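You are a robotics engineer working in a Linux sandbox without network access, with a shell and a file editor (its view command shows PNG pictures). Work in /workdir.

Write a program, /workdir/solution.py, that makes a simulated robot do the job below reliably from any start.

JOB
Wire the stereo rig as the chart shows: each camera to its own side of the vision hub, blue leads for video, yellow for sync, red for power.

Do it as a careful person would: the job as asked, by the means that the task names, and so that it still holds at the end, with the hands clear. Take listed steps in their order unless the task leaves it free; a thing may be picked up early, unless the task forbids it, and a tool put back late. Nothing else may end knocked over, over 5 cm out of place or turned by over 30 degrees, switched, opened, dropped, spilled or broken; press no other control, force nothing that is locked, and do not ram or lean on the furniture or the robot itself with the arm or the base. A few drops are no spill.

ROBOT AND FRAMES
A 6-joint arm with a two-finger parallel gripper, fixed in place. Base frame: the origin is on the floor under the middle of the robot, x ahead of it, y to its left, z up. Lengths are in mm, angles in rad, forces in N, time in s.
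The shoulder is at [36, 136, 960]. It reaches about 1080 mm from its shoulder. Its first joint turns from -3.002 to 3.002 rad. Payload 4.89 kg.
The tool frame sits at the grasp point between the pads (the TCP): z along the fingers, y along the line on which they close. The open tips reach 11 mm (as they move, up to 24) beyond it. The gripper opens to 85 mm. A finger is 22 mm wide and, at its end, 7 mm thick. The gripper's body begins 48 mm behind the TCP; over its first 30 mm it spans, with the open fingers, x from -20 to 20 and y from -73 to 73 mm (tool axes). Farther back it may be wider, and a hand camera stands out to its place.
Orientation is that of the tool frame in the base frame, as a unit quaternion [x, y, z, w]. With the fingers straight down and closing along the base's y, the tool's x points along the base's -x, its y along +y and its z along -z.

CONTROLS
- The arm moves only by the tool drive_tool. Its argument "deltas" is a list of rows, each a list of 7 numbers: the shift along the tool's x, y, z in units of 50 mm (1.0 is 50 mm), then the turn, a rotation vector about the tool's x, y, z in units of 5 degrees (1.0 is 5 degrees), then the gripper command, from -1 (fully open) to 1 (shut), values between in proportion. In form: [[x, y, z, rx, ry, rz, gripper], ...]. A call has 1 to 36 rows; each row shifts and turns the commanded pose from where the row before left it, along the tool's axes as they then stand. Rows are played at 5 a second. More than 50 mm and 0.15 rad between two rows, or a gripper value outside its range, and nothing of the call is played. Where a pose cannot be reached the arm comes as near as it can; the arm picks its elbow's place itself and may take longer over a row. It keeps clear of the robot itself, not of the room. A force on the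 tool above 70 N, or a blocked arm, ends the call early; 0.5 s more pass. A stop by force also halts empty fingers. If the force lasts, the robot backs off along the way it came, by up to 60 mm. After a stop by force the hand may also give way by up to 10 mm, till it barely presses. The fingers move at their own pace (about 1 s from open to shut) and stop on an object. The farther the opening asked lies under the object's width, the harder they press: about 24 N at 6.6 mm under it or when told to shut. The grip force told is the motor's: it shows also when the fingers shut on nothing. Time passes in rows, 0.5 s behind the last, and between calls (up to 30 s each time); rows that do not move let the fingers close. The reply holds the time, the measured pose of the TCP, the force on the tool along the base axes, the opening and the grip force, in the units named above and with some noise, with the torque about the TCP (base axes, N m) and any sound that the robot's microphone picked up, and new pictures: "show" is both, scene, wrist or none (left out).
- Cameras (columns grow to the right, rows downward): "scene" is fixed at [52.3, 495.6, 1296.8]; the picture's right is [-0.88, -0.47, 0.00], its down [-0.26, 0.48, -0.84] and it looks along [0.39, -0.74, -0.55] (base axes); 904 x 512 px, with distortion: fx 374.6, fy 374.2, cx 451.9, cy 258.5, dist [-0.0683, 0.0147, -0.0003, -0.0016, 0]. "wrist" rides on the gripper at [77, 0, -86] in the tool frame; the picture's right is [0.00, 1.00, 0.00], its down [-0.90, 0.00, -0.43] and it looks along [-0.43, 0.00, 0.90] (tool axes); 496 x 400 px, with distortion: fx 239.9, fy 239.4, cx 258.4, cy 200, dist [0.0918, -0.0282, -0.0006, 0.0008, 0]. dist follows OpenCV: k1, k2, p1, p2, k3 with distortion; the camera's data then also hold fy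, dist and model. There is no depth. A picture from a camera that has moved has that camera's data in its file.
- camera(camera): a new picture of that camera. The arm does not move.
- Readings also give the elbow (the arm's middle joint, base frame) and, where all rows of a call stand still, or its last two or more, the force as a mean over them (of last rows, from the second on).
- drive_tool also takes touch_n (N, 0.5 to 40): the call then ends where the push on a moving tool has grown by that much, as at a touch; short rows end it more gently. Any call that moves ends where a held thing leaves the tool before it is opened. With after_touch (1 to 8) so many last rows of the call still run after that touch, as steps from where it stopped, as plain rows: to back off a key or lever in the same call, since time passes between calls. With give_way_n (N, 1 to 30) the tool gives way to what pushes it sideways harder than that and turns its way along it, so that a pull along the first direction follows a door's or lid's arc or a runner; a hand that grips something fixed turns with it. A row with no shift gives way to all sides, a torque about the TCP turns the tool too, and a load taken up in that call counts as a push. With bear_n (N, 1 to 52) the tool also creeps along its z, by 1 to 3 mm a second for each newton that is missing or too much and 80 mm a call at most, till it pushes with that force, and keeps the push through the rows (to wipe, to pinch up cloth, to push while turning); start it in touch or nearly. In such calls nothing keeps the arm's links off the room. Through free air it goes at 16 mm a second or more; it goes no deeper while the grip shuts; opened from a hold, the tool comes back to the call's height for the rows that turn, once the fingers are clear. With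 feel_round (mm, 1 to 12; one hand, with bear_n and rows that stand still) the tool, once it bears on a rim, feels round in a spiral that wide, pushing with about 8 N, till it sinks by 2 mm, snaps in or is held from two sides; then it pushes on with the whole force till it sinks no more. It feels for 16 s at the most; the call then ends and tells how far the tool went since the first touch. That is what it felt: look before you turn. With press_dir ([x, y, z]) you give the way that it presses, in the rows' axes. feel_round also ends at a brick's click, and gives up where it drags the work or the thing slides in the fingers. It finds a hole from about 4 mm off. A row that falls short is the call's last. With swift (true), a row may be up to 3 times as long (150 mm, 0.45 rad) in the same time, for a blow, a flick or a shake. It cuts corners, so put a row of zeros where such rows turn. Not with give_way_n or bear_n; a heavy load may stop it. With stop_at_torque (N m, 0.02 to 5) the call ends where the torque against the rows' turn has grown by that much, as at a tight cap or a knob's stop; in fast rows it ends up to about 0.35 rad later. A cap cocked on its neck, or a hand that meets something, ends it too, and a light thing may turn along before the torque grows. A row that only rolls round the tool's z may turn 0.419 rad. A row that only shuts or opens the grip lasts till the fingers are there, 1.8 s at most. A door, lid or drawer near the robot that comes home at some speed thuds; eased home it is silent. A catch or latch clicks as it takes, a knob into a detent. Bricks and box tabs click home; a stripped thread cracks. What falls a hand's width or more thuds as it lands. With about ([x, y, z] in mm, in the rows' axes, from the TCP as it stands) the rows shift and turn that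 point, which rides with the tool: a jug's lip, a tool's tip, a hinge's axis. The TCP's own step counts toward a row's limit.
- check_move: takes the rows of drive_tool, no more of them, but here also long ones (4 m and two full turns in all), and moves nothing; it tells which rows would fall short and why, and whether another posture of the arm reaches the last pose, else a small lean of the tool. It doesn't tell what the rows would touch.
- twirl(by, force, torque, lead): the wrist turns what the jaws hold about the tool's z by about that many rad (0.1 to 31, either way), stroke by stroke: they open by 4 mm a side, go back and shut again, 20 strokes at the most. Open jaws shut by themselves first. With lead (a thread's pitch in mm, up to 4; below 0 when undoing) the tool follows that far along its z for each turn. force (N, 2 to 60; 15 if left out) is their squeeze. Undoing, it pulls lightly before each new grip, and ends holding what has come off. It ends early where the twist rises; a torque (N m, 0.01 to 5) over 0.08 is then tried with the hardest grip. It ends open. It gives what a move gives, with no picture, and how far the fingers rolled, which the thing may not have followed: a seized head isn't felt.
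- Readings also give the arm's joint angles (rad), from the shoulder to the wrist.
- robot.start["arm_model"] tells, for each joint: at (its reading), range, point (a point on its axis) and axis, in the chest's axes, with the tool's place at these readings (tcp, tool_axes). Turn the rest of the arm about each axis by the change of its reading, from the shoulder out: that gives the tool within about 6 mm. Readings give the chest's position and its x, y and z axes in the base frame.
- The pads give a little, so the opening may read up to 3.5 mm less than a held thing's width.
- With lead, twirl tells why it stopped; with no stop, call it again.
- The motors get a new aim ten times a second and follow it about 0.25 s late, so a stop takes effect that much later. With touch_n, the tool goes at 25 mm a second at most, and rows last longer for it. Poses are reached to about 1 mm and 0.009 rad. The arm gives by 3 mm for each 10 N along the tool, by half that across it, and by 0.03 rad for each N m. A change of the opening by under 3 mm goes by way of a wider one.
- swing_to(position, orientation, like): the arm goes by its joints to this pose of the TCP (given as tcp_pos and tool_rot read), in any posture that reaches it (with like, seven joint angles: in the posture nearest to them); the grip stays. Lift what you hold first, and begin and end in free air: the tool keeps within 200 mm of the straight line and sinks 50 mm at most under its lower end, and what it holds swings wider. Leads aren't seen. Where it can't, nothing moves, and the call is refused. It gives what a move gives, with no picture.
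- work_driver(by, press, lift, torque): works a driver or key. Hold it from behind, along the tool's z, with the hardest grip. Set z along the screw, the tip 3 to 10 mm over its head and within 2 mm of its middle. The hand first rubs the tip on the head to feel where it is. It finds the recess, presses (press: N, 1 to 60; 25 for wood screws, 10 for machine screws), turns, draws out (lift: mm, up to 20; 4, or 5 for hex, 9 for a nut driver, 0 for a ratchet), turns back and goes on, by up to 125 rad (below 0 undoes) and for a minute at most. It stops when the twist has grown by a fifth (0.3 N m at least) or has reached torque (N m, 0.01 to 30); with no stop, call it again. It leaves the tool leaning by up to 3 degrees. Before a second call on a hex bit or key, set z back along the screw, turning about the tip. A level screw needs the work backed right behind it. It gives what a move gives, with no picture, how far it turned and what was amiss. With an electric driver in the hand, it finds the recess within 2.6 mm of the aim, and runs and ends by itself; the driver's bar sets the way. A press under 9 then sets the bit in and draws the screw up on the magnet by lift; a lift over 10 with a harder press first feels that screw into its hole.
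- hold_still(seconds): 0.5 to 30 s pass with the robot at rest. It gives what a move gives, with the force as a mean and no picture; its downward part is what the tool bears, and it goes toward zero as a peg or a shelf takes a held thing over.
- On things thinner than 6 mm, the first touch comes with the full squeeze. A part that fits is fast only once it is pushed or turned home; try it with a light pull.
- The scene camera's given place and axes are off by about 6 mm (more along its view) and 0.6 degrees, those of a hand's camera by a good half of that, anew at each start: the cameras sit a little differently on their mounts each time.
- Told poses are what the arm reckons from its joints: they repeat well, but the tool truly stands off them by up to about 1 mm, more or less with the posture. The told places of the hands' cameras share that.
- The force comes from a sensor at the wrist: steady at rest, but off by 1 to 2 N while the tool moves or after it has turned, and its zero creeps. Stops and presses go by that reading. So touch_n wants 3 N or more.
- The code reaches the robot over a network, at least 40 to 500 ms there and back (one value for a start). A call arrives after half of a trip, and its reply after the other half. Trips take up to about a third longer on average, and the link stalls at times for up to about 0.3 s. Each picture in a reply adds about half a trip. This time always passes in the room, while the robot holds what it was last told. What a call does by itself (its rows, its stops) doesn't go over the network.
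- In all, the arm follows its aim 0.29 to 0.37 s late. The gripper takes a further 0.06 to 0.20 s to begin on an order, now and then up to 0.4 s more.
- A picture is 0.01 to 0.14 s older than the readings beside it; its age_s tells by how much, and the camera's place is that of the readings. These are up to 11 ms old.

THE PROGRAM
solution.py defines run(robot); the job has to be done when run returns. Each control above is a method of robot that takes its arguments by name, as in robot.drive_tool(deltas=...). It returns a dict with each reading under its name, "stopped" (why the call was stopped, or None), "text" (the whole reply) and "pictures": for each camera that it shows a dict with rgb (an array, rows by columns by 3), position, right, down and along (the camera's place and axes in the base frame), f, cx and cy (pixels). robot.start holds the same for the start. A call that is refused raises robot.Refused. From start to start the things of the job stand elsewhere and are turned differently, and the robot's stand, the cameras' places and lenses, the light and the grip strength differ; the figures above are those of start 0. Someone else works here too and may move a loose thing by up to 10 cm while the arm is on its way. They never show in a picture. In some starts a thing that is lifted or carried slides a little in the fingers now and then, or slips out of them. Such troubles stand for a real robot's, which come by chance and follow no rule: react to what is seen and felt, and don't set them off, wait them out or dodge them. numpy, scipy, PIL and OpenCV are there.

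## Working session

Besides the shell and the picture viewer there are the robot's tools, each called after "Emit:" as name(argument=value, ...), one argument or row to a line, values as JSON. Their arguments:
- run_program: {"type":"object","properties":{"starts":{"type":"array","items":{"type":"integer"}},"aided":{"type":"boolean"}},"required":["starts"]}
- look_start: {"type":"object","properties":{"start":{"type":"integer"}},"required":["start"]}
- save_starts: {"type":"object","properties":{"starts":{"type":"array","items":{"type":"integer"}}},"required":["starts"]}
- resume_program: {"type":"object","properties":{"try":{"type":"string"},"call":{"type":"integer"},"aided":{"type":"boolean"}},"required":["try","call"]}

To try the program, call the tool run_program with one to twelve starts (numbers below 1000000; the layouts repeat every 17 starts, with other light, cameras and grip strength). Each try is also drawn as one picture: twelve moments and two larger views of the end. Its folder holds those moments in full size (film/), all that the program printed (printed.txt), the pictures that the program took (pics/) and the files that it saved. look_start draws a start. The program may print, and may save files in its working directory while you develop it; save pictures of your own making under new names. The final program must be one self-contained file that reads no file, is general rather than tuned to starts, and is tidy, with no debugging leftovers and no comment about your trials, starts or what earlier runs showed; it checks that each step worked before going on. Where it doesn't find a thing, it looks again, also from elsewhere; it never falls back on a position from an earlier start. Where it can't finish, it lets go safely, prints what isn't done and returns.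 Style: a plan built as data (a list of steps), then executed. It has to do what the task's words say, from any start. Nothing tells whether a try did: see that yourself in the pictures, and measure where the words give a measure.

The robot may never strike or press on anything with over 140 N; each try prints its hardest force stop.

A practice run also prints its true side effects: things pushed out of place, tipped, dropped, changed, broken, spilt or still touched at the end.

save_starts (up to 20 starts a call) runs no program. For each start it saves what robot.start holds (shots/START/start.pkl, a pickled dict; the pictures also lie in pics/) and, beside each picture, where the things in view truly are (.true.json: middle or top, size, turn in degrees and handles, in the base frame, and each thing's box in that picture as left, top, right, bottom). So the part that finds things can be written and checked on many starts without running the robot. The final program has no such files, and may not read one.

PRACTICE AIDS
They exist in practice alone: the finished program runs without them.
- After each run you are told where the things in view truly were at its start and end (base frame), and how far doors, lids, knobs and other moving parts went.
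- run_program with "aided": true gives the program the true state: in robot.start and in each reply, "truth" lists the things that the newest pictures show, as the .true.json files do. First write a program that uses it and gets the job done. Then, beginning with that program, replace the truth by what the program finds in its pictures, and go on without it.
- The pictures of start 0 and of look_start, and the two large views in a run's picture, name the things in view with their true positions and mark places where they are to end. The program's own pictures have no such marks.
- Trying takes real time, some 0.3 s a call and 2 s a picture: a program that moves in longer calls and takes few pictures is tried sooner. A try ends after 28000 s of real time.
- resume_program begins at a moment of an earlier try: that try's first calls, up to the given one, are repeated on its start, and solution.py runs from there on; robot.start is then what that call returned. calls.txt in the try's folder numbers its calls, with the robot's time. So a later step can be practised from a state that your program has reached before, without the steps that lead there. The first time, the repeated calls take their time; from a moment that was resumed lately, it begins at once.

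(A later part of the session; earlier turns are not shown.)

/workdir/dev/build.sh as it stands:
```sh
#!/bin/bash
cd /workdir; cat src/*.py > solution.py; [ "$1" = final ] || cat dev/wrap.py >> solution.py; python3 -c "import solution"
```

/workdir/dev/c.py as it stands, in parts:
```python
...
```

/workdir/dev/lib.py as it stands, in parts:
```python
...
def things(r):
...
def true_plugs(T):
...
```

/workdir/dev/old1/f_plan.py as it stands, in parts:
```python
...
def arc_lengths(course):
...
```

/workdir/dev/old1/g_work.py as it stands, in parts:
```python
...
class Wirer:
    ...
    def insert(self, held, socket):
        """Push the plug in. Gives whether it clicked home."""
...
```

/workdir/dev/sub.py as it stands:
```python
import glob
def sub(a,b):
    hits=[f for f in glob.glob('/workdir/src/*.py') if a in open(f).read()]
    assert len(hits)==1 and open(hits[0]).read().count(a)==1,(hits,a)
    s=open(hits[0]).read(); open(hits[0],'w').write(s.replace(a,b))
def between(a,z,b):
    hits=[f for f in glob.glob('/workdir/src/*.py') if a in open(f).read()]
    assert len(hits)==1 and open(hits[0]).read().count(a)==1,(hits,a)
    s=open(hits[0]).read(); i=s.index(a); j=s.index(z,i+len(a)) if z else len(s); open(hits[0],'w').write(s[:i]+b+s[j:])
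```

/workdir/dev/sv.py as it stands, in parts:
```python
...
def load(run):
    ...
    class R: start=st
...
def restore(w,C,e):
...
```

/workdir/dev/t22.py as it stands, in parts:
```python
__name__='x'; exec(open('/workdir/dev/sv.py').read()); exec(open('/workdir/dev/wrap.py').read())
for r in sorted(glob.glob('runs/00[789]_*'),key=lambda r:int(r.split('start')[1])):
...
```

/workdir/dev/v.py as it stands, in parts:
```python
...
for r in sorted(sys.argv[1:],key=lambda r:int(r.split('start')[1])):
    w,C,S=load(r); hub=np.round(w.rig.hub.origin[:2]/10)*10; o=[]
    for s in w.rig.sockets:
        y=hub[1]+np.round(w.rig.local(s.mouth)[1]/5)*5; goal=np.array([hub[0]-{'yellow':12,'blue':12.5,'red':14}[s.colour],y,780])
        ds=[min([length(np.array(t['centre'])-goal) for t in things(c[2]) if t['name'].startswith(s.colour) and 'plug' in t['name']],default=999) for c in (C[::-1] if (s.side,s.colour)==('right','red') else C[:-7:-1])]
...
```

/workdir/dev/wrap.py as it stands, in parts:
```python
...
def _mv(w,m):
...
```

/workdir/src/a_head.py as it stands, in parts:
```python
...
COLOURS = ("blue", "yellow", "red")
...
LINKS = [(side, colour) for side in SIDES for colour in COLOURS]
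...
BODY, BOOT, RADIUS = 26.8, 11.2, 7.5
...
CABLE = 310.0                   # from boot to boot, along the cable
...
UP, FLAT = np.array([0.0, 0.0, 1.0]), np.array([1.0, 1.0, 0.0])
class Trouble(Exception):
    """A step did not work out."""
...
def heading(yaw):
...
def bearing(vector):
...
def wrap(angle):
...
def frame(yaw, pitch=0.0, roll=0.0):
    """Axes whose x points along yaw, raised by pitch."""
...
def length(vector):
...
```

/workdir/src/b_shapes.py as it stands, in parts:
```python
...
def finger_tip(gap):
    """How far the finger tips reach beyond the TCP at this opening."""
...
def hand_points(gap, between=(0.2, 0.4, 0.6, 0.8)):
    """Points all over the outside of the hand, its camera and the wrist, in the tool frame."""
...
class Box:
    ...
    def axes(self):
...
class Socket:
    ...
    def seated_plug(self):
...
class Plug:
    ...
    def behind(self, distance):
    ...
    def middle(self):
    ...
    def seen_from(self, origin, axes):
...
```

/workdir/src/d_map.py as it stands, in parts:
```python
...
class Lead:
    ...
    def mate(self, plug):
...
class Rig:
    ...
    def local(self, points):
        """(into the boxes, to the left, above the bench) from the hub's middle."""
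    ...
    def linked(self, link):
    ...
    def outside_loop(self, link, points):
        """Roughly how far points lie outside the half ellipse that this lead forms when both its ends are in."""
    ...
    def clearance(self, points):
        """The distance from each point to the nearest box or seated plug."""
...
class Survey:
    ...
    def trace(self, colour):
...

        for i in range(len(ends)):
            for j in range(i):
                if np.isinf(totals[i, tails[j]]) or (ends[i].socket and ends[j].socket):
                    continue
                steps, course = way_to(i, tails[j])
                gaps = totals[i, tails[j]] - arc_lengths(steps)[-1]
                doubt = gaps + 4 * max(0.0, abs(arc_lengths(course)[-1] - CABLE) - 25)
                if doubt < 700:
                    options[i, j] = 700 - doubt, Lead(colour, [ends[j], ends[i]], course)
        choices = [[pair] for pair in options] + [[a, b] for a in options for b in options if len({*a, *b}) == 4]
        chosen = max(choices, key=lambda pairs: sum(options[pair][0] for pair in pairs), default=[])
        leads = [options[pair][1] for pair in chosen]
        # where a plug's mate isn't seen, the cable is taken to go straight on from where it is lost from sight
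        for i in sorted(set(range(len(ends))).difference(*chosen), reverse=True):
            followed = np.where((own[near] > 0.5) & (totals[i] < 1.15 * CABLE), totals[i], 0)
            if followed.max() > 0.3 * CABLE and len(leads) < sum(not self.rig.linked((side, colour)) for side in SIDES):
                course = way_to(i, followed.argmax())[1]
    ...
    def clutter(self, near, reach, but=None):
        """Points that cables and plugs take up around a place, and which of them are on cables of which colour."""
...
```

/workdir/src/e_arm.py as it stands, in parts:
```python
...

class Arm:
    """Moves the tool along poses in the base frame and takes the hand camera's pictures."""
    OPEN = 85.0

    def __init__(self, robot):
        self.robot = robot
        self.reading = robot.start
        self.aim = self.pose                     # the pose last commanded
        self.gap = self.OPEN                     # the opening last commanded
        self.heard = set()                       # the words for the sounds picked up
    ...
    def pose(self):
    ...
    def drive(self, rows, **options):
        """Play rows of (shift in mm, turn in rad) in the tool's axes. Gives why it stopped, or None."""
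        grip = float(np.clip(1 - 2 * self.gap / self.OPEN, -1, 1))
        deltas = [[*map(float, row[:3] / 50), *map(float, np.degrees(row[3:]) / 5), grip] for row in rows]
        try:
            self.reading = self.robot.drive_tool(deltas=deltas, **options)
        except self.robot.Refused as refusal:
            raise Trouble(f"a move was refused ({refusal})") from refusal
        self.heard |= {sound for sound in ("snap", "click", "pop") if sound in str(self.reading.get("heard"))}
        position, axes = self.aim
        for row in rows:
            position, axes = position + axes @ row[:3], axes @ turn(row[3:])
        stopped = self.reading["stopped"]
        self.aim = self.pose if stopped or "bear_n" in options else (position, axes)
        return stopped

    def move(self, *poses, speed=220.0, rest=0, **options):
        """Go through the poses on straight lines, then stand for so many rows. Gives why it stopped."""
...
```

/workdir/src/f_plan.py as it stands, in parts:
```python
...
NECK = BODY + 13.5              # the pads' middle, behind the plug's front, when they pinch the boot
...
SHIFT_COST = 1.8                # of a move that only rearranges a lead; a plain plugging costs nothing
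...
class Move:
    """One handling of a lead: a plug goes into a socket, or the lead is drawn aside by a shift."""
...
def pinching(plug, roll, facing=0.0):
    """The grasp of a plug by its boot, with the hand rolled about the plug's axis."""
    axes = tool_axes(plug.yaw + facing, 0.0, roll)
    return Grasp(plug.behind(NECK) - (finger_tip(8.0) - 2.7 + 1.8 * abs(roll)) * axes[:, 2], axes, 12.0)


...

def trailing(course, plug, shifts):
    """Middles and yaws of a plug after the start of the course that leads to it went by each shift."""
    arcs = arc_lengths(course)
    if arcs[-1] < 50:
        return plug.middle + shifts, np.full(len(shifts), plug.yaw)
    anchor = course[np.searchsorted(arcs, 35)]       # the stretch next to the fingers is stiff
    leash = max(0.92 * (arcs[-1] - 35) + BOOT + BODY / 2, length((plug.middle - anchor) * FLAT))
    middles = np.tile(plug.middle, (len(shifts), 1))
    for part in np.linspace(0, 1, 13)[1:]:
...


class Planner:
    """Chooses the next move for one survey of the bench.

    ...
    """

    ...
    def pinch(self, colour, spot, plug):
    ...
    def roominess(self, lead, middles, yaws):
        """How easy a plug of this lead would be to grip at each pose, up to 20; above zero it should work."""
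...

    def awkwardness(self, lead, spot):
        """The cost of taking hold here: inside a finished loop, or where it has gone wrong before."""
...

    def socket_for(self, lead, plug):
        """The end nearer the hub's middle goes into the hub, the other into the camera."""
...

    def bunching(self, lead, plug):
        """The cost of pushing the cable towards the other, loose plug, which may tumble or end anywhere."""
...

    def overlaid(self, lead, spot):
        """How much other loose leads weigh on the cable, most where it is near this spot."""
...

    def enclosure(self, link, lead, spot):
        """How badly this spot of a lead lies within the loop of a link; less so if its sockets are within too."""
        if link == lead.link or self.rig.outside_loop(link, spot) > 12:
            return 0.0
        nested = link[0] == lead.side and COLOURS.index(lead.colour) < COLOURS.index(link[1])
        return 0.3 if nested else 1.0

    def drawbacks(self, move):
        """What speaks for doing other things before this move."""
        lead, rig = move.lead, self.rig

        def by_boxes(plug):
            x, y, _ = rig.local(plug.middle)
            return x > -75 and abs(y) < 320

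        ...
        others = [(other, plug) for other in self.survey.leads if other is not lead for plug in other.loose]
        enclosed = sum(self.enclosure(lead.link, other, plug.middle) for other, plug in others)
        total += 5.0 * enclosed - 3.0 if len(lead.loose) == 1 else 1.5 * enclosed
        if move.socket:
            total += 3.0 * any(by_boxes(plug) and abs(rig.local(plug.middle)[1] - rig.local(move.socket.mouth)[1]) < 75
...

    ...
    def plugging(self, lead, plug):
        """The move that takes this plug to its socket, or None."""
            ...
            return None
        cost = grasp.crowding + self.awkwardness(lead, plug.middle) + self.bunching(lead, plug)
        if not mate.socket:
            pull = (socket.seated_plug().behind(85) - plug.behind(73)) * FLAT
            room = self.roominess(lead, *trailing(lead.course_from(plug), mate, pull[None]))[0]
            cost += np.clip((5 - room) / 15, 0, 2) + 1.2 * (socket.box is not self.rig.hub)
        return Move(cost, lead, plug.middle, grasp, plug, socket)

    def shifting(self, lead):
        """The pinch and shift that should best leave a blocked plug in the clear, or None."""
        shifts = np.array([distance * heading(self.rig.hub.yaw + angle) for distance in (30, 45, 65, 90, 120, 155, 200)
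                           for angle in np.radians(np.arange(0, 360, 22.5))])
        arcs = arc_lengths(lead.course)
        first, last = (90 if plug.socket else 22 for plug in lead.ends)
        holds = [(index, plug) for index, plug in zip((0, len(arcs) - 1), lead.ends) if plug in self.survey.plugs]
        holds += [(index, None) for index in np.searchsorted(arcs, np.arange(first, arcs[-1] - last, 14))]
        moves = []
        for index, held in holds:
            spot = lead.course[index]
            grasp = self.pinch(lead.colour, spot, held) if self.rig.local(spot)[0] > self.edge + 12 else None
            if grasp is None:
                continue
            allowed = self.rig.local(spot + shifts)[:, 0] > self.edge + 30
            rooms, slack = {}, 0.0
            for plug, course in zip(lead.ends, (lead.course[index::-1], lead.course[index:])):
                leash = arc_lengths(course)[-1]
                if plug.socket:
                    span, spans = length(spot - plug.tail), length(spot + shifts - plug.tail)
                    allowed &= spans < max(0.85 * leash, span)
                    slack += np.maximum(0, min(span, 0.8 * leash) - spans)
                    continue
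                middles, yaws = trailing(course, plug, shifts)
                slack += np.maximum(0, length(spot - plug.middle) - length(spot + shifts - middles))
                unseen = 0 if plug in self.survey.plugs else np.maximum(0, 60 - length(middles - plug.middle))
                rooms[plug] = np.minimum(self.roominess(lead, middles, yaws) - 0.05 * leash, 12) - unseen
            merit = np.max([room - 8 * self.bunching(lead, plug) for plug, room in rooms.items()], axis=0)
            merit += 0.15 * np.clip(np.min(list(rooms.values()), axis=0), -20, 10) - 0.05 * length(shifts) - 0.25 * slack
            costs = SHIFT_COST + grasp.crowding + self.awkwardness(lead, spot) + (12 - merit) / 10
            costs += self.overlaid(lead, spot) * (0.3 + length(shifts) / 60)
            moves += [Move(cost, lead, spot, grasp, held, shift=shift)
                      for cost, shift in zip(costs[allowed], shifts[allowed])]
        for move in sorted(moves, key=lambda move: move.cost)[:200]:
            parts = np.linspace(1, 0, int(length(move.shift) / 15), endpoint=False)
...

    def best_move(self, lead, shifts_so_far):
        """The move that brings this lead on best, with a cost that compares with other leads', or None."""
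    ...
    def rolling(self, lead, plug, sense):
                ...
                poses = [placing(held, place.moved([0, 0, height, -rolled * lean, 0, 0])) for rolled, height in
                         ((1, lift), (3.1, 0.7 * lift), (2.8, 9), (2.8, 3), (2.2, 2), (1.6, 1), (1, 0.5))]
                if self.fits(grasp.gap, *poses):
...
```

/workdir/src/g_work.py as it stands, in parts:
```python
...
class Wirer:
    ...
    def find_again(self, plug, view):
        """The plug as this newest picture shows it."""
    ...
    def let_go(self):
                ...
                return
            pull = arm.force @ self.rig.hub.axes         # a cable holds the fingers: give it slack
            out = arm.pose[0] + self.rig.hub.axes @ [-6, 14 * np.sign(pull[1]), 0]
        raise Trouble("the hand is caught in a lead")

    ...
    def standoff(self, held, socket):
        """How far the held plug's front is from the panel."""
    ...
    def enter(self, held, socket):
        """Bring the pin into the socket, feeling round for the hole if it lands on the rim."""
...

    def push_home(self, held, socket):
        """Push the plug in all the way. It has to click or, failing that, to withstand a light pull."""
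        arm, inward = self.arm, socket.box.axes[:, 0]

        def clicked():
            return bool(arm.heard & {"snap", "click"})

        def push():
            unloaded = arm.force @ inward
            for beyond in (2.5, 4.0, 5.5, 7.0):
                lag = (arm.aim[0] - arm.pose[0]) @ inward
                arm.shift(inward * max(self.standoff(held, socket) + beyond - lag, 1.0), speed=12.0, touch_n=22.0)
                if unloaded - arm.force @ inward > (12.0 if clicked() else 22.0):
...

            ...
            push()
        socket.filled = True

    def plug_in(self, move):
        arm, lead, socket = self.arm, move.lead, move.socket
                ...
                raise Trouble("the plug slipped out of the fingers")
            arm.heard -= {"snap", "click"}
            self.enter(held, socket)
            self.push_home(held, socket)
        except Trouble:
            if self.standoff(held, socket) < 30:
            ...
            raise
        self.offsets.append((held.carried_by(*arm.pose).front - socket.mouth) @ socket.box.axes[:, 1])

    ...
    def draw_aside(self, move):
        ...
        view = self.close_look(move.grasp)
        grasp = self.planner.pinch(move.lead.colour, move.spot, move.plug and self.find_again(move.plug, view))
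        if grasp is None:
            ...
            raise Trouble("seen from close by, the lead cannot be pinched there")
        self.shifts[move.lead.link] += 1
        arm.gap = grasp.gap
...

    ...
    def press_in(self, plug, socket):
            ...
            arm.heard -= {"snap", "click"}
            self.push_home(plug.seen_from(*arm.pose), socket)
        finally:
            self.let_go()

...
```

```bash
cd /workdir; cat > dev/t25.py <<'E'
__name__='x'; exec(open('/workdir/dev/sv.py').read())
import re
for r in sorted(glob.glob('runs/01[5-9]_*')+glob.glob('runs/02*')):
    L=[l for l in open(r+'/log.txt') if 'SHIFT' in l and 'boot' in l and 'lean 0' not in l]
    if not L: continue
    w,C,S=load(r)
    for l in L:
        i=int(l[1:].split()[0]); j=next((j for j in range(i,i+8) if C[j][1]['deltas'][-1][-1]==1),None)
        if j is None: continue
        rd=C[j-1][2]; pos=np.array(rd['tcp_pos']); R=Rotation.from_quat(rd['tool_rot']).as_matrix(); tip=pos+finger_tip(8)*R[:,2]
        T=true_plugs(things(rd)); t=min(T,key=lambda t:length(t.behind(NECK)-tip))
        print(r[5:],i,re.search('lean \d+',l)[0],t.colour,'neck in tool',((t.behind(NECK)-tip)@R).round(1),'tip z %.1f'%w.rig.local(tip)[2],'F',rd['contact_force'],rd['stopped'] and 'stop','gap',C[j][2]['finger_gap'],C[j+1][2]['finger_gap'])
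E
python3 dev/t25.py; python3 - <<'E'
import json,glob,collections
c=collections.Counter()
for f in glob.glob('/workdir/shots/*/pics/*.true.json')+glob.glob('/workdir/shots/*/*.true.json'):
    d=json.load(open(f)); d=d['things'] if isinstance(d,dict) else d
    c.update(t['name'] for t in d)
print(c)
E
python3 dev/c.py runs/017_start19 11-16,195-212 .7 4
```

```text
015_start16 168 lean 26 blue neck in tool [-1.6  4.9 -1.1] tip z 5.5 F [0.7, 0.1, 0.4] None gap 8.0 8.0
015_start4 11 lean 13 blue neck in tool [ 0.5 -0.1 -1.1] tip z 5.5 F [0.5, 0.0, -0.4] None gap 8.0 8.0
016_start11 11 lean 13 blue neck in tool [ 0.4 -1.  -1.4] tip z 5.0 F [-0.1, 0.0, -0.2] None gap 8.0 8.0
016_start4 21 lean 26 blue neck in tool [ 0.4  0.7 -0.4] tip z 6.0 F [-0.2, -1.1, 0.1] None gap 8.0 8.0
016_start4 150 lean 13 blue neck in tool [ 0.4 -0.3 -1.4] tip z 5.4 F [0.2, -0.3, 0.4] None gap 8.5 8.5
016_start8 94 lean 26 yellow neck in tool [-0.8 -0.8 -1.5] tip z 5.9 F [0.2, 0.3, -0.1] None gap 8.5 8.5
017_start13 41 lean 26 blue neck in tool [ 0.6 -0.5 -1. ] tip z 6.2 F [-0.5, -0.7, -0.5] None gap 0.0 15.9
017_start13 49 lean 26 blue neck in tool [ 0.7 -1.5 -2.5] tip z 6.3 F [-0.3, 0.0, 0.5] None gap 8.1 8.1
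017_start14 11 lean 13 yellow neck in tool [ 0.8  0.3 -2.2] tip z 5.3 F [0.5, -0.2, 0.4] None gap 8.6 8.6
017_start14 106 lean 26 yellow neck in tool [ 0.5 -0.6 -0.9] tip z 5.9 F [0.1, -0.1, 0.5] None gap 7.9 7.9
017_start15 31 lean 26 yellow neck in tool [ 0.6 -2.2 -1.2] tip z 6.0 F [0.2, -0.1, 0.7] None gap 7.6 7.6
017_start15 126 lean 13 blue neck in tool [ 0.3 -1.  -1.2] tip z 5.1 F [-0.1, 0.0, -0.2] None gap 8.0 8.0
017_start17 11 lean 26 yellow neck in tool [ 1.1  0.1 -0.7] tip z 6.4 F [-0.4, -0.2, -0.6] None gap 8.4 8.4
017_start17 21 lean 13 yellow neck in tool [-85.2 -62.6 -17.1] tip z 5.6 F [-0.1, -0.2, -0.7] None gap 8.1 8.1
017_start17 59 lean 13 yellow neck in tool [-85.5  14.4   1.1] tip z 5.9 F [-0.2, 0.5, -0.2] None gap 8.4 8.4
017_start17 159 lean 13 red neck in tool [ -4.9  47.7 -24.5] tip z 5.4 F [-0.1, 0.0, -0.9] None gap 8.7 8.7
017_start18 72 lean 13 blue neck in tool [-0.1  0.7 -2.6] tip z 4.4 F [-0.2, -0.2, 0.4] None gap 8.4 8.4
017_start19 11 lean 26 blue neck in tool [-0.  -1.5 -0.7] tip z 6.1 F [0.5, 0.2, -0.5] None gap 0.0 16.0
017_start19 219 lean 13 red neck in tool [ 1.1  1.5 -0.7] tip z 5.7 F [-0.6, -0.3, 0.4] None gap 8.4 8.4
017_start20 47 lean 13 blue neck in tool [ 1.4 -2.9 -1.4] tip z 5.4 F [-0.6, -0.1, 0.2] None gap 8.4 8.4
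017_start23 35 lean 13 yellow neck in tool [-113.3 -129.2  -31.6] tip z 5.0 F [-0.3, -0.2, 0.6] None gap 8.3 8.3
017_start24 24 lean 13 yellow neck in tool [-78.7 -48.1 -14. ] tip z 5.3 F [-0.5, -0.3, 0.1] None gap 8.5 8.5
017_start9 34 lean 13 yellow neck in tool [-0.2  0.4 -1.8] tip z 5.2 F [0.3, 0.5, 0.0] None gap 8.4 8.4
Counter({'blue video plug': 296, 'yellow sync plug': 294, 'red power plug': 150, 'yellow sync lead': 148, 'red power lead': 148, 'blue video lead': 148})
11 38.0 15 [-77.7, -11.3, 113.1] yaw -92 F [-0.2, -0.7, 0.8] gap 11.6  
12 40.5 4 [-44.0, 65.9, 45.7] yaw -92 F [-0.1, -0.1, 0.6] gap 11.6  
13 42.6 6 [-36.0, 65.8, 27.8] yaw -92 F [0.5, 0.2, -0.5] gap 11.6  
14 44.1 1 [-36.4, 66.2, 30.7] yaw -91 F [0.6, 0.2, 0.7] gap 0.0  stopped in row 1: the held thing left the tool; the commande
15 45.6 1 [-36.6, 66.2, 30.7] yaw -91 F [0.4, 0.2, -0.3] gap 16.0  
16 50.2 3 [-47.4, 65.8, 121.5] yaw -91 F [-0.2, 0.1, -0.7] gap 16.0  
195 511.9 2 [-140.4, 102.0, 85.6] yaw 86 F [2.7, 0.1, -1.2] gap 16.8  stopped in row 2: the force on the tool changed by as much a
196 513.7 2 [-141.8, 111.7, 86.4] yaw 86 F [6.2, -3.5, -1.4] gap 16.8  stopped in row 2: the force on the tool changed by as much a
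197 516.4 2 [-143.1, 99.2, 106.8] yaw 87 F [9.5, 1.0, -5.0] gap 17.6  stopped in row 2: the force on the tool changed by as much a
198 518.6 2 [-148.1, 111.1, 120.7] yaw 86 F [12.6, -4.4, -8.2] gap 18.0 pop 
199 522.3 14 [-44.3, -0.6, 109.8] yaw -0 F [-0.4, 0.6, 1.7] gap 85.2  
200 524.9 6 [-41.8, 45.1, 110.0] yaw -0 F [-0.3, 0.1, 0.9] gap 85.2  
201 527.5 7 [-40.9, -44.8, 110.0] yaw -0 F [-0.6, 0.3, 1.1] gap 85.2  
202 530.8 11 [-41.4, 235.4, 109.9] yaw -0 F [-1.0, -0.1, 1.4] gap 85.2  
203 533.0 5 [-29.9, 269.9, 81.5] yaw -0 F [0.1, -0.0, 1.2] gap 23.6  
204 535.3 7 [-24.8, 270.1, 61.3] yaw -0 F [-0.2, 0.0, -0.1] gap 23.6  
205 536.8 1 [-25.0, 270.3, 61.1] yaw -0 F [-0.8, 0.8, -0.4] gap 15.2  
206 538.3 3 [-21.4, 270.2, 61.2] yaw -0 F [-7.9, 0.8, 2.3] gap 15.2  
207 539.4 1 [-21.0, 270.4, 61.0] yaw -0 F [-13.5, 1.1, 3.3] gap 14.8  
208 540.5 1 [-20.8, 270.8, 61.3] yaw -0 F [-15.9, 0.8, 2.9] gap 14.8  
209 541.6 1 [-20.3, 270.7, 61.5] yaw 0 F [-18.4, 1.3, 3.4] gap 14.8  
210 542.7 1 [-20.2, 270.4, 61.6] yaw -0 F [-0.5, 0.1, -1.8] gap 14.8  
211 545.8 11 [-40.4, 270.4, 61.5] yaw 0 F [0.2, -0.2, -0.2] gap 14.8 pop 
212 547.1 1 [-40.3, 270.3, 61.5] yaw 0 F [0.2, -0.1, 0.0] gap 22.0  /workdir/dev/t25.py:12: SyntaxWarning: invalid escape sequence '\d'
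  print(r[5:],i,re.search('lean \d+',l)[0],t.colour,'neck in tool',((t.behind(NECK)-tip)@R).round(1),'tip z %.1f'%w.rig.local(tip)[2],'F',rd['contact_force'],rd['stopped'] and 'stop','gap',C[j][2]['finger_gap'],C[j+1][2]['finger_gap'])
```

View /workdir/dev/o.png

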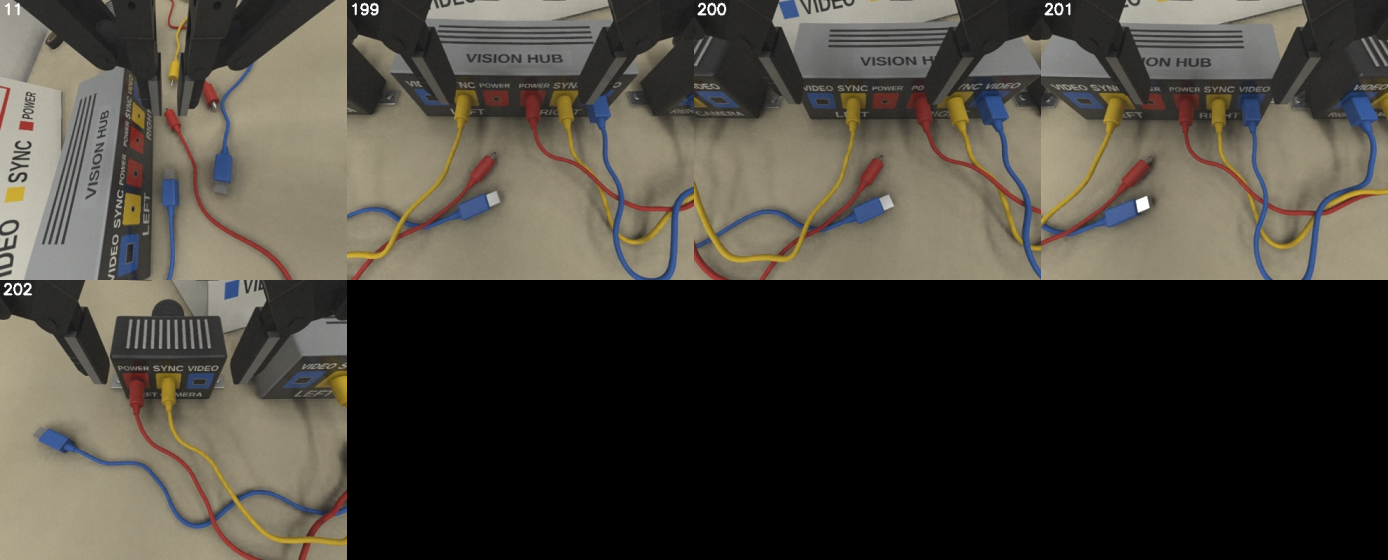

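```bash
cd /workdir; cat > /tmp/e2.py <<'E'
import sys; sys.path.insert(0,'/workdir/dev')
from sub import *
sub('''                if doubt < 700:
''','''                if ends[i].socket:          # a lead that is in on one side cannot end far over on the other
                    towards = np.sign(self.rig.local(ends[i].front)[1])
                    doubt += 4 * max(0.0, -towards * self.rig.local(ends[j].middle)[1] - 70)
                if doubt < 700:
''')
sub('(finger_tip(8.0) - 2.7 + 1.8 * abs(roll))','(finger_tip(8.0) - 2.9 - 0.6 * abs(roll))')
sub('(2.8, 9), (2.8, 3), (2.2, 2), (1.6, 1), (1, 0.5))','(2.8, 10), (2.8, 4), (2.2, 3), (1.6, 2), (1, 1.5))')
between('def trailing(course','class Planner','''def towed(middles, yaws, anchors, leash):
    """Middles and yaws of plugs after their cables, of this length, were drawn to the anchors."""
    lines = (middles - anchors) * FLAT
    drawn = np.maximum(0, length(lines) - leash)
    swing = wrap(np.arctan2(lines[:, 1], lines[:, 0]) - yaws)
    return middles - lines * (drawn / length(lines))[:, None], yaws + swing * (1 - np.exp(-drawn / 25))


def trailing(course, plug, shifts):
    """Middles and yaws of a plug after the start of the course that leads to it went by each shift."""
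    arcs = arc_lengths(course)
    middles, yaws = np.tile(plug.middle, (len(shifts), 1)), np.full(len(shifts), plug.yaw)
    if arcs[-1] < 50:
        return middles + shifts, yaws
    anchor = course[np.searchsorted(arcs, 35)]       # the stretch next to the fingers is stiff
    leash = max(0.92 * (arcs[-1] - 35) + BOOT + BODY / 2, length((plug.middle - anchor) * FLAT))
    for part in np.linspace(0, 1, 13)[1:]:
        middles, yaws = towed(middles, yaws, anchor + part * shifts, leash)
    return middles, yaws


''')
between('    def awkwardness(self','    def socket_for','''    def enclosure(self, link, lead, spot):
        """How badly this spot of a lead lies within the loop of a link; less so if its sockets are within too."""
        if link == lead.link or self.rig.outside_loop(link, spot) > 12:
            return 0.0
        nested = link[0] == lead.side and COLOURS.index(lead.colour) < COLOURS.index(link[1])
        return 0.5 if nested else 1.0

    def awkwardness(self, lead, spot):
        """The cost of taking hold here: inside a finished loop, or where it has gone wrong before."""
        trapped = max(self.rig.linked(link) * self.enclosure(link, lead, spot) for link in LINKS)
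        return 6.0 * trapped + 1.3 * sum(length(spot - other) < 18 for other in self.shunned[lead.colour])

''')
between('    def bunching(self','    def overlaid','''    def aftermath(self, lead, plug, middles, yaws):
        """The cost of plugging this end in while its mate lies loose at each of these poses.

        A cable that is pushed towards the mate may tumble it; one that draws it along may leave it without room.
        """
        socket = self.socket_for(lead, plug)
        anchor = socket.seated_plug().behind(105)
        bunching = np.maximum(0, 220 - length((middles - anchor) * FLAT)) / (15 if lead.colour == "blue" else 30)
        room = self.roominess(lead, *towed(middles, yaws, anchor, 0.87 * CABLE))
        return bunching + np.clip((5 - room) / 15, 0, 2) + 1.2 * (socket.box is not self.rig.hub)

''')
s=open('/workdir/src/f_plan.py').read()
i=s.rindex('    def enclosure(self'); j=s.index('    def drawbacks'); open('/workdir/src/f_plan.py','w').write(s[:i]+s[j:])
sub('''        enclosed = sum(self.enclosure(lead.link, other, plug.middle) for other, plug in others)
        total += 5.0 * enclosed - 3.0 if len(lead.loose) == 1 else 1.5 * enclosed
''','''        enclosed = sum(self.enclosure(lead.link, other, plug.middle) if self.plugging(other, plug) else 2.0
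                       for other, plug in others if self.enclosure(lead.link, other, plug.middle))
        if len(lead.loose) == 1:
            total += 6.0 * enclosed - 3.0
        elif move.socket:
            total += 1.5 * enclosed
''')
between('''        cost = grasp.crowding + self.awkwardness(lead, plug.middle) + self.bunching''','''        for move in sorted(moves, key''','''        cost = grasp.crowding + self.awkwardness(lead, plug.middle)
        if not mate.socket:
            cost += self.aftermath(lead, plug, mate.middle[None], np.array([mate.yaw]))[0]
        return Move(cost, lead, plug.middle, grasp, plug, socket)

    def shift_costs(self, lead, index, shifts):
        """What it costs to move this point of the course by each shift, with the plugging that is to follow."""
        rig, spot = self.rig, lead.course[index]
        x, y, _ = rig.local(spot + shifts).T
        allowed = (x > self.edge + 30) & (np.abs(y) < 550)
        for link in filter(rig.linked, LINKS):          # the fingers keep to their side of a finished loop
            apart = rig.outside_loop(link, spot + np.linspace(0, 1, 16)[:, None, None] * shifts)
            apart *= np.sign(apart[0])
            allowed &= apart.min(axis=0) > np.minimum(apart[0], 25) - 5
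        poses, cramp, slack = {}, {}, 0.0
        for plug, course in zip(lead.ends, (lead.course[index::-1], lead.course[index:])):
            leash = arc_lengths(course)[-1]
            if plug.socket:
                span, spans = length(spot - plug.tail), length(spot + shifts - plug.tail)
                allowed &= spans < max(0.85 * leash, span)
                slack += np.maximum(0, min(span, 0.8 * leash) - spans)
                continue
            middles, yaws = poses[plug] = trailing(course, plug, shifts)
            slack += np.maximum(0, length(spot - plug.middle) - length(spot + shifts - middles))
            unseen = 0 if plug in self.survey.plugs else np.maximum(0, 60 - length(middles - plug.middle))
            cramp[plug] = (np.maximum(0, 12 + 0.05 * leash - self.roominess(lead, middles, yaws)) + unseen) / 10
        outlook = np.min([cramp[plug] + sum(self.aftermath(lead, plug, *poses[mate]) for mate in poses if mate is not plug)
                          for plug in poses], axis=0)
        effort = 0.005 * length(shifts) + 0.025 * slack + self.overlaid(lead, spot) * (0.3 + length(shifts) / 90)
        return np.where(allowed, SHIFT_COST + self.awkwardness(lead, spot) + effort + outlook, np.inf)

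    def shifting(self, lead):
        """The pinch and shift that should best leave a blocked plug in the clear, or None."""
        shifts = np.array([distance * heading(self.rig.hub.yaw + angle) for angle in np.radians(np.arange(0, 360, 22.5))
                           for distance in (30, 45, 65, 90, 120, 155, 200, 250)])
        arcs = arc_lengths(lead.course)
        first, last = (90 if plug.socket else 22 for plug in lead.ends)
        holds = [(index, plug) for index, plug in zip((0, len(arcs) - 1), lead.ends) if plug in self.survey.plugs]
        holds += [(index, None) for index in np.searchsorted(arcs, np.arange(first, arcs[-1] - last, 14))]
        moves = []
        for index, held in holds:
            spot = lead.course[index]
            grasp = self.pinch(lead.colour, spot, held) if self.rig.local(spot)[0] > self.edge + 12 else None
            if grasp:
                moves += [Move(cost + grasp.crowding, lead, spot, grasp, held, shift=shift)
                          for cost, shift in zip(self.shift_costs(lead, index, shifts), shifts) if cost < np.inf]
''')
# work
between('''            pull = arm.force @ self.rig.hub.axes''','''        raise Trouble("the hand is caught''','''            slack = 15 * heading(bearing(arm.force))        # a cable holds the fingers: give way to it
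            if self.rig.clearance(arm.pose[0] + slack + hand_points(arm.gap) @ axes.T).min() < 2:
                slack = self.rig.hub.axes @ [-6, 14 * np.sign(slack @ self.rig.hub.axes[:, 1]), 0]
            out = arm.pose[0] + slack
''')
between('    def push_home(self','    def plug_in(','''    def push_home(self, held, socket):
        """Push the plug in as far as it goes. Tells whether it has clicked."""
        arm, inward = self.arm, socket.box.axes[:, 0]
        unloaded = arm.force @ inward
        for beyond in (2.5, 4.0, 5.5, 7.0, 9.0, 11.0):
            lag = (arm.aim[0] - arm.pose[0]) @ inward
            arm.shift(inward * max(self.standoff(held, socket) + beyond - lag, 1.0), speed=12.0, touch_n=22.0)
            if unloaded - arm.force @ inward > (12.0 if arm.heard & CLICKS else 22.0):
                break
        return bool(arm.heard & CLICKS)

''')
sub('''            arm.heard -= {"snap", "click"}
            self.enter(held, socket)
            self.push_home(held, socket)
''','''            arm.heard -= CLICKS
            self.enter(held, socket)
            if not self.push_home(held, socket):
                raise Trouble(f"the plug did not click into {socket}")
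''')
sub('''        self.offsets.append((held''','''        socket.filled = True
        self.offsets.append((held''')
sub('''            arm.heard -= {"snap", "click"}
            self.push_home(plug.seen_from(*arm.pose), socket)
''','''            self.push_home(plug.seen_from(*arm.pose), socket)
            socket.filled = True
''')
sub('''for sound in ("snap", "click", "pop") if''','''for sound in CLICKS | {"pop"} if''')
sub('''class Arm:
''','''CLICKS = {"snap", "click"}          # what a plug sounds like as it goes home; it comes out with a "pop"


class Arm:
''')
between('''        grasp = self.planner.pinch(move.lead.colour, move.spot''','''        self.shifts[move.lead.link] += 1''','''        cable = self.planner.survey.clutter(move.spot, 26)[move.lead.colour]
        if not len(cable):
            self.views = []
            raise Trouble("the lead is no longer where it was seen")
        spot = cable[length(cable - move.spot).argmin()]
        grasp = self.planner.pinch(move.lead.colour, spot, move.plug and self.find_again(move.plug, view))
        if grasp is None:
            raise Trouble("seen from close by, the lead cannot be pinched there")
''')
E
python3 /tmp/e2.py && dev/build.sh; cat > dev/t26.py <<'E'
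# python3 dev/t26.py run:call,call ... : moves the present planner would choose
__name__='x'; exec(open('/workdir/dev/sv.py').read()); exec(open('/workdir/dev/wrap.py').read())
for a in sys.argv[1:]:
    r,cs=a.split(':'); w,C,S=load('runs/'+r)
    for c in map(int,cs.split(',')):
        t=time.time(); sv=restore(w,C,[e for e in S if e[1]==c][-1]); M=[w.planner.best_move(l,0) for l in sv.leads]; print(r,c,'%.1f'%(time.time()-t))
        for m in sorted(filter(None,M),key=lambda m:m.cost)[:4]: print('  ',_mv(w,m).replace('the ','').replace(' socket','').replace(', ',',').replace(' tilt 12',''))
E
python3 dev/t26.py 017_start17:59,69,146,159 017_start19:19,32,141,178 017_start22:11,124,152 016_start8:158
```

```text
017_start17 59 1.1
   SHIFT -0.9 right boot at [ -56. -280.] by [-28.  11.] lean 13 r[-52,-307,8]@-82 r[-13,-20,41]@0
   SHIFT 1.4 left cable at [-115.  294.] by [65.  0.] lean 0 b[-129,382,8]@87 b[-13,90,41]@0
   PLUG 1.5 b[-172,-130,8]@100 -> hub's right blue gap 28 mate b[-111,-463,8]@-79
   PLUG 1.7 y[-113,-63,8]@102 -> hub's right yellow gap 22 mate y[-24,-390,8]@-78
017_start17 69 2.0
   SHIFT 1.4 left cable at [-115.  294.] by [-85. -85.] lean 0 b[-129,382,8]@87 b[-13,90,41]@0
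   PLUG 1.5 b[-172,-130,8]@100 -> hub's right blue gap 28 mate b[-112,-463,8]@-79
   SHIFT 1.6 right boot at [ -82. -270.] by [-28.  11.] lean 0 r[-79,-295,8]@-82 r[-13,-20,41]@0
   PLUG 2.1 r[-151,17,8]@-92 -> hub's left red gap 27 mate r[-143,354,8]@87
017_start17 146 1.6
   PLUG -1.7 r[-173,279,8]@91 -> left camera's red gap 27 mate r[-13,20,41]@0
   SHIFT 1.6 right boot at [ -82. -270.] by [-28.  11.] lean 0 r[-78,-296,8]@-82 r[-13,-20,41]@0
   PLUG 3.0 y[-221,57,8]@-91 -> hub's left yellow gap 27 mate y[-213,395,8]@89
   PLUG 4.2 y[-30,-379,8]@-65 -> right camera's yellow gap 27 mate y[-118,-56,8]@91
017_start17 159 1.7
   PLUG 2.2 y[-221,57,8]@-91 -> hub's left yellow gap 27 mate y[-213,395,8]@89
   PLUG 4.2 y[-30,-379,8]@-65 -> right camera's yellow gap 27 mate y[-118,-56,8]@92
   SHIFT 12.7 left cable at [ -48. -170.] by [-17.  42.] lean 0 r[-92,-284,3]@-92 r[-13,20,41]@0
017_start19 19 4.7
   SHIFT 0.3 left boot at [-20.  66.] by [-120.    0.] lean 26 b[-18,376,8]@88 b[-20,39,8]@-88
   SHIFT 0.7 right boot at [ -44. -172.] by [-110.  110.] lean 13 y[-40,-146,8]@80 y[-102,-478,8]@-100
   PLUG 3.5 r[-150,258,8]@111 -> left camera's red gap 27 mate r[-33,-57,8]@-69
   SHIFT 3.5 right boot at [ -81. -106.] by [-60.  25.] lean 0 r[-87,-80,8]@100 r[-26,-412,8]@-79
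017_start19 32 3.9
   SHIFT 0.3 left boot at [-20.  62.] by [-120.    0.] lean 26 b[-19,375,8]@89 b[-19,35,8]@-90
   SHIFT 0.7 right boot at [ -44. -172.] by [-110.  110.] lean 13 y[-39,-145,8]@79 y[-102,-478,8]@-101
   PLUG 3.7 y[-202,392,8]@90 -> left camera's yellow gap 27 mate y[-201,54,8]@-90
   PLUG 7.3 b[-87,20,8]@74 -> hub's right blue gap 23 mate b[-173,-308,8]@-104
017_start19 141 1.6
   PLUG 3.2 b[-18,376,8]@88 -> left camera's blue gap 28 mate b[-19,36,8]@-90
   PLUG 3.7 y[-202,392,8]@90 -> left camera's yellow gap 27 mate y[-201,54,8]@-90
017_start19 178 1.3
   PLUG 4.1 b[-45,388,8]@89 -> left camera's blue gap 28 mate b[-19,49,8]@-84
017_start22 11 3.6
   PLUG 0.6 r[40,-391,8]@-79 -> right camera's red gap 27 mate r[-23,-59,8]@101
   SHIFT 2.2 left boot at [-43. 176.] by [-11. -28.] lean 13 y[-38,149,8]@-80 y[-97,483,8]@101
   SHIFT 3.9 right boot at [-181. -132.] by [60. 25.] lean 0 b[-185,-105,8]@96 b[-148,-441,8]@-83
   PLUG 5.4 r[-144,32,8]@-80 -> hub's left red gap 27 mate r[-203,365,8]@100
017_start22 124 1.9
   SHIFT 2.2 left boot at [-43. 176.] by [-11. -28.] lean 13 y[-37,149,8]@-80 y[-97,483,8]@101
   PLUG 5.4 r[-144,33,8]@-80 -> hub's left red gap 27 mate r[-203,365,8]@100
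   PLUG 6.7 b[-98,94,8]@-104 -> hub's left blue gap 28 mate b[-15,422,8]@75
017_start22 152 2.4
   SHIFT 4.3 left cable at [-76. 268.] by [-110.  110.] lean 22 b[-16,422,8]@76 b[-98,94,8]@-104
   SHIFT 5.7 left cable at [-85. 350.] by [-77. 185.] lean 0 y[-38,149,8]@-80 y[-97,483,8]@100
016_start8 158 1.3
   SHIFT 4.6 left cable at [-157.  376.] by [  0. 155.] lean 0 r[-167,438,8]@96 r[-133,101,8]@-84
```

```bash
cd /workdir; python3 - <<'E'
import sys; sys.path.insert(0,'/workdir/dev')
from sub import *
sub('np.clip((5 - room) / 15, 0, 2)','np.clip((5 - room) / 12, 0, 3)')
s=open('dev/v.py').read()
s=s.replace("hub=np.round(w.rig.hub.origin[:2]/10)*10; o=[]","F=frame(np.radians(5*round(np.degrees(w.rig.hub.yaw)/5))); hub=np.round(w.rig.hub.origin@F/10)*10; o=[]").replace("goal=np.array([","goal=F@np.array([")
open('dev/v.py','w').write(s)
E
dev/build.sh; python3 dev/v.py runs/017_start2[23]
```

```text
017_start22 unseen 2 worst 1.0 t 695 Fmax 23 12 {'SHIFT': 9, 'TROUBLE': 1}
017_start23 unseen 2 worst 1.4 t 482 Fmax 19 12 {'SHIFT': 2, 'FEEL': 1}
```

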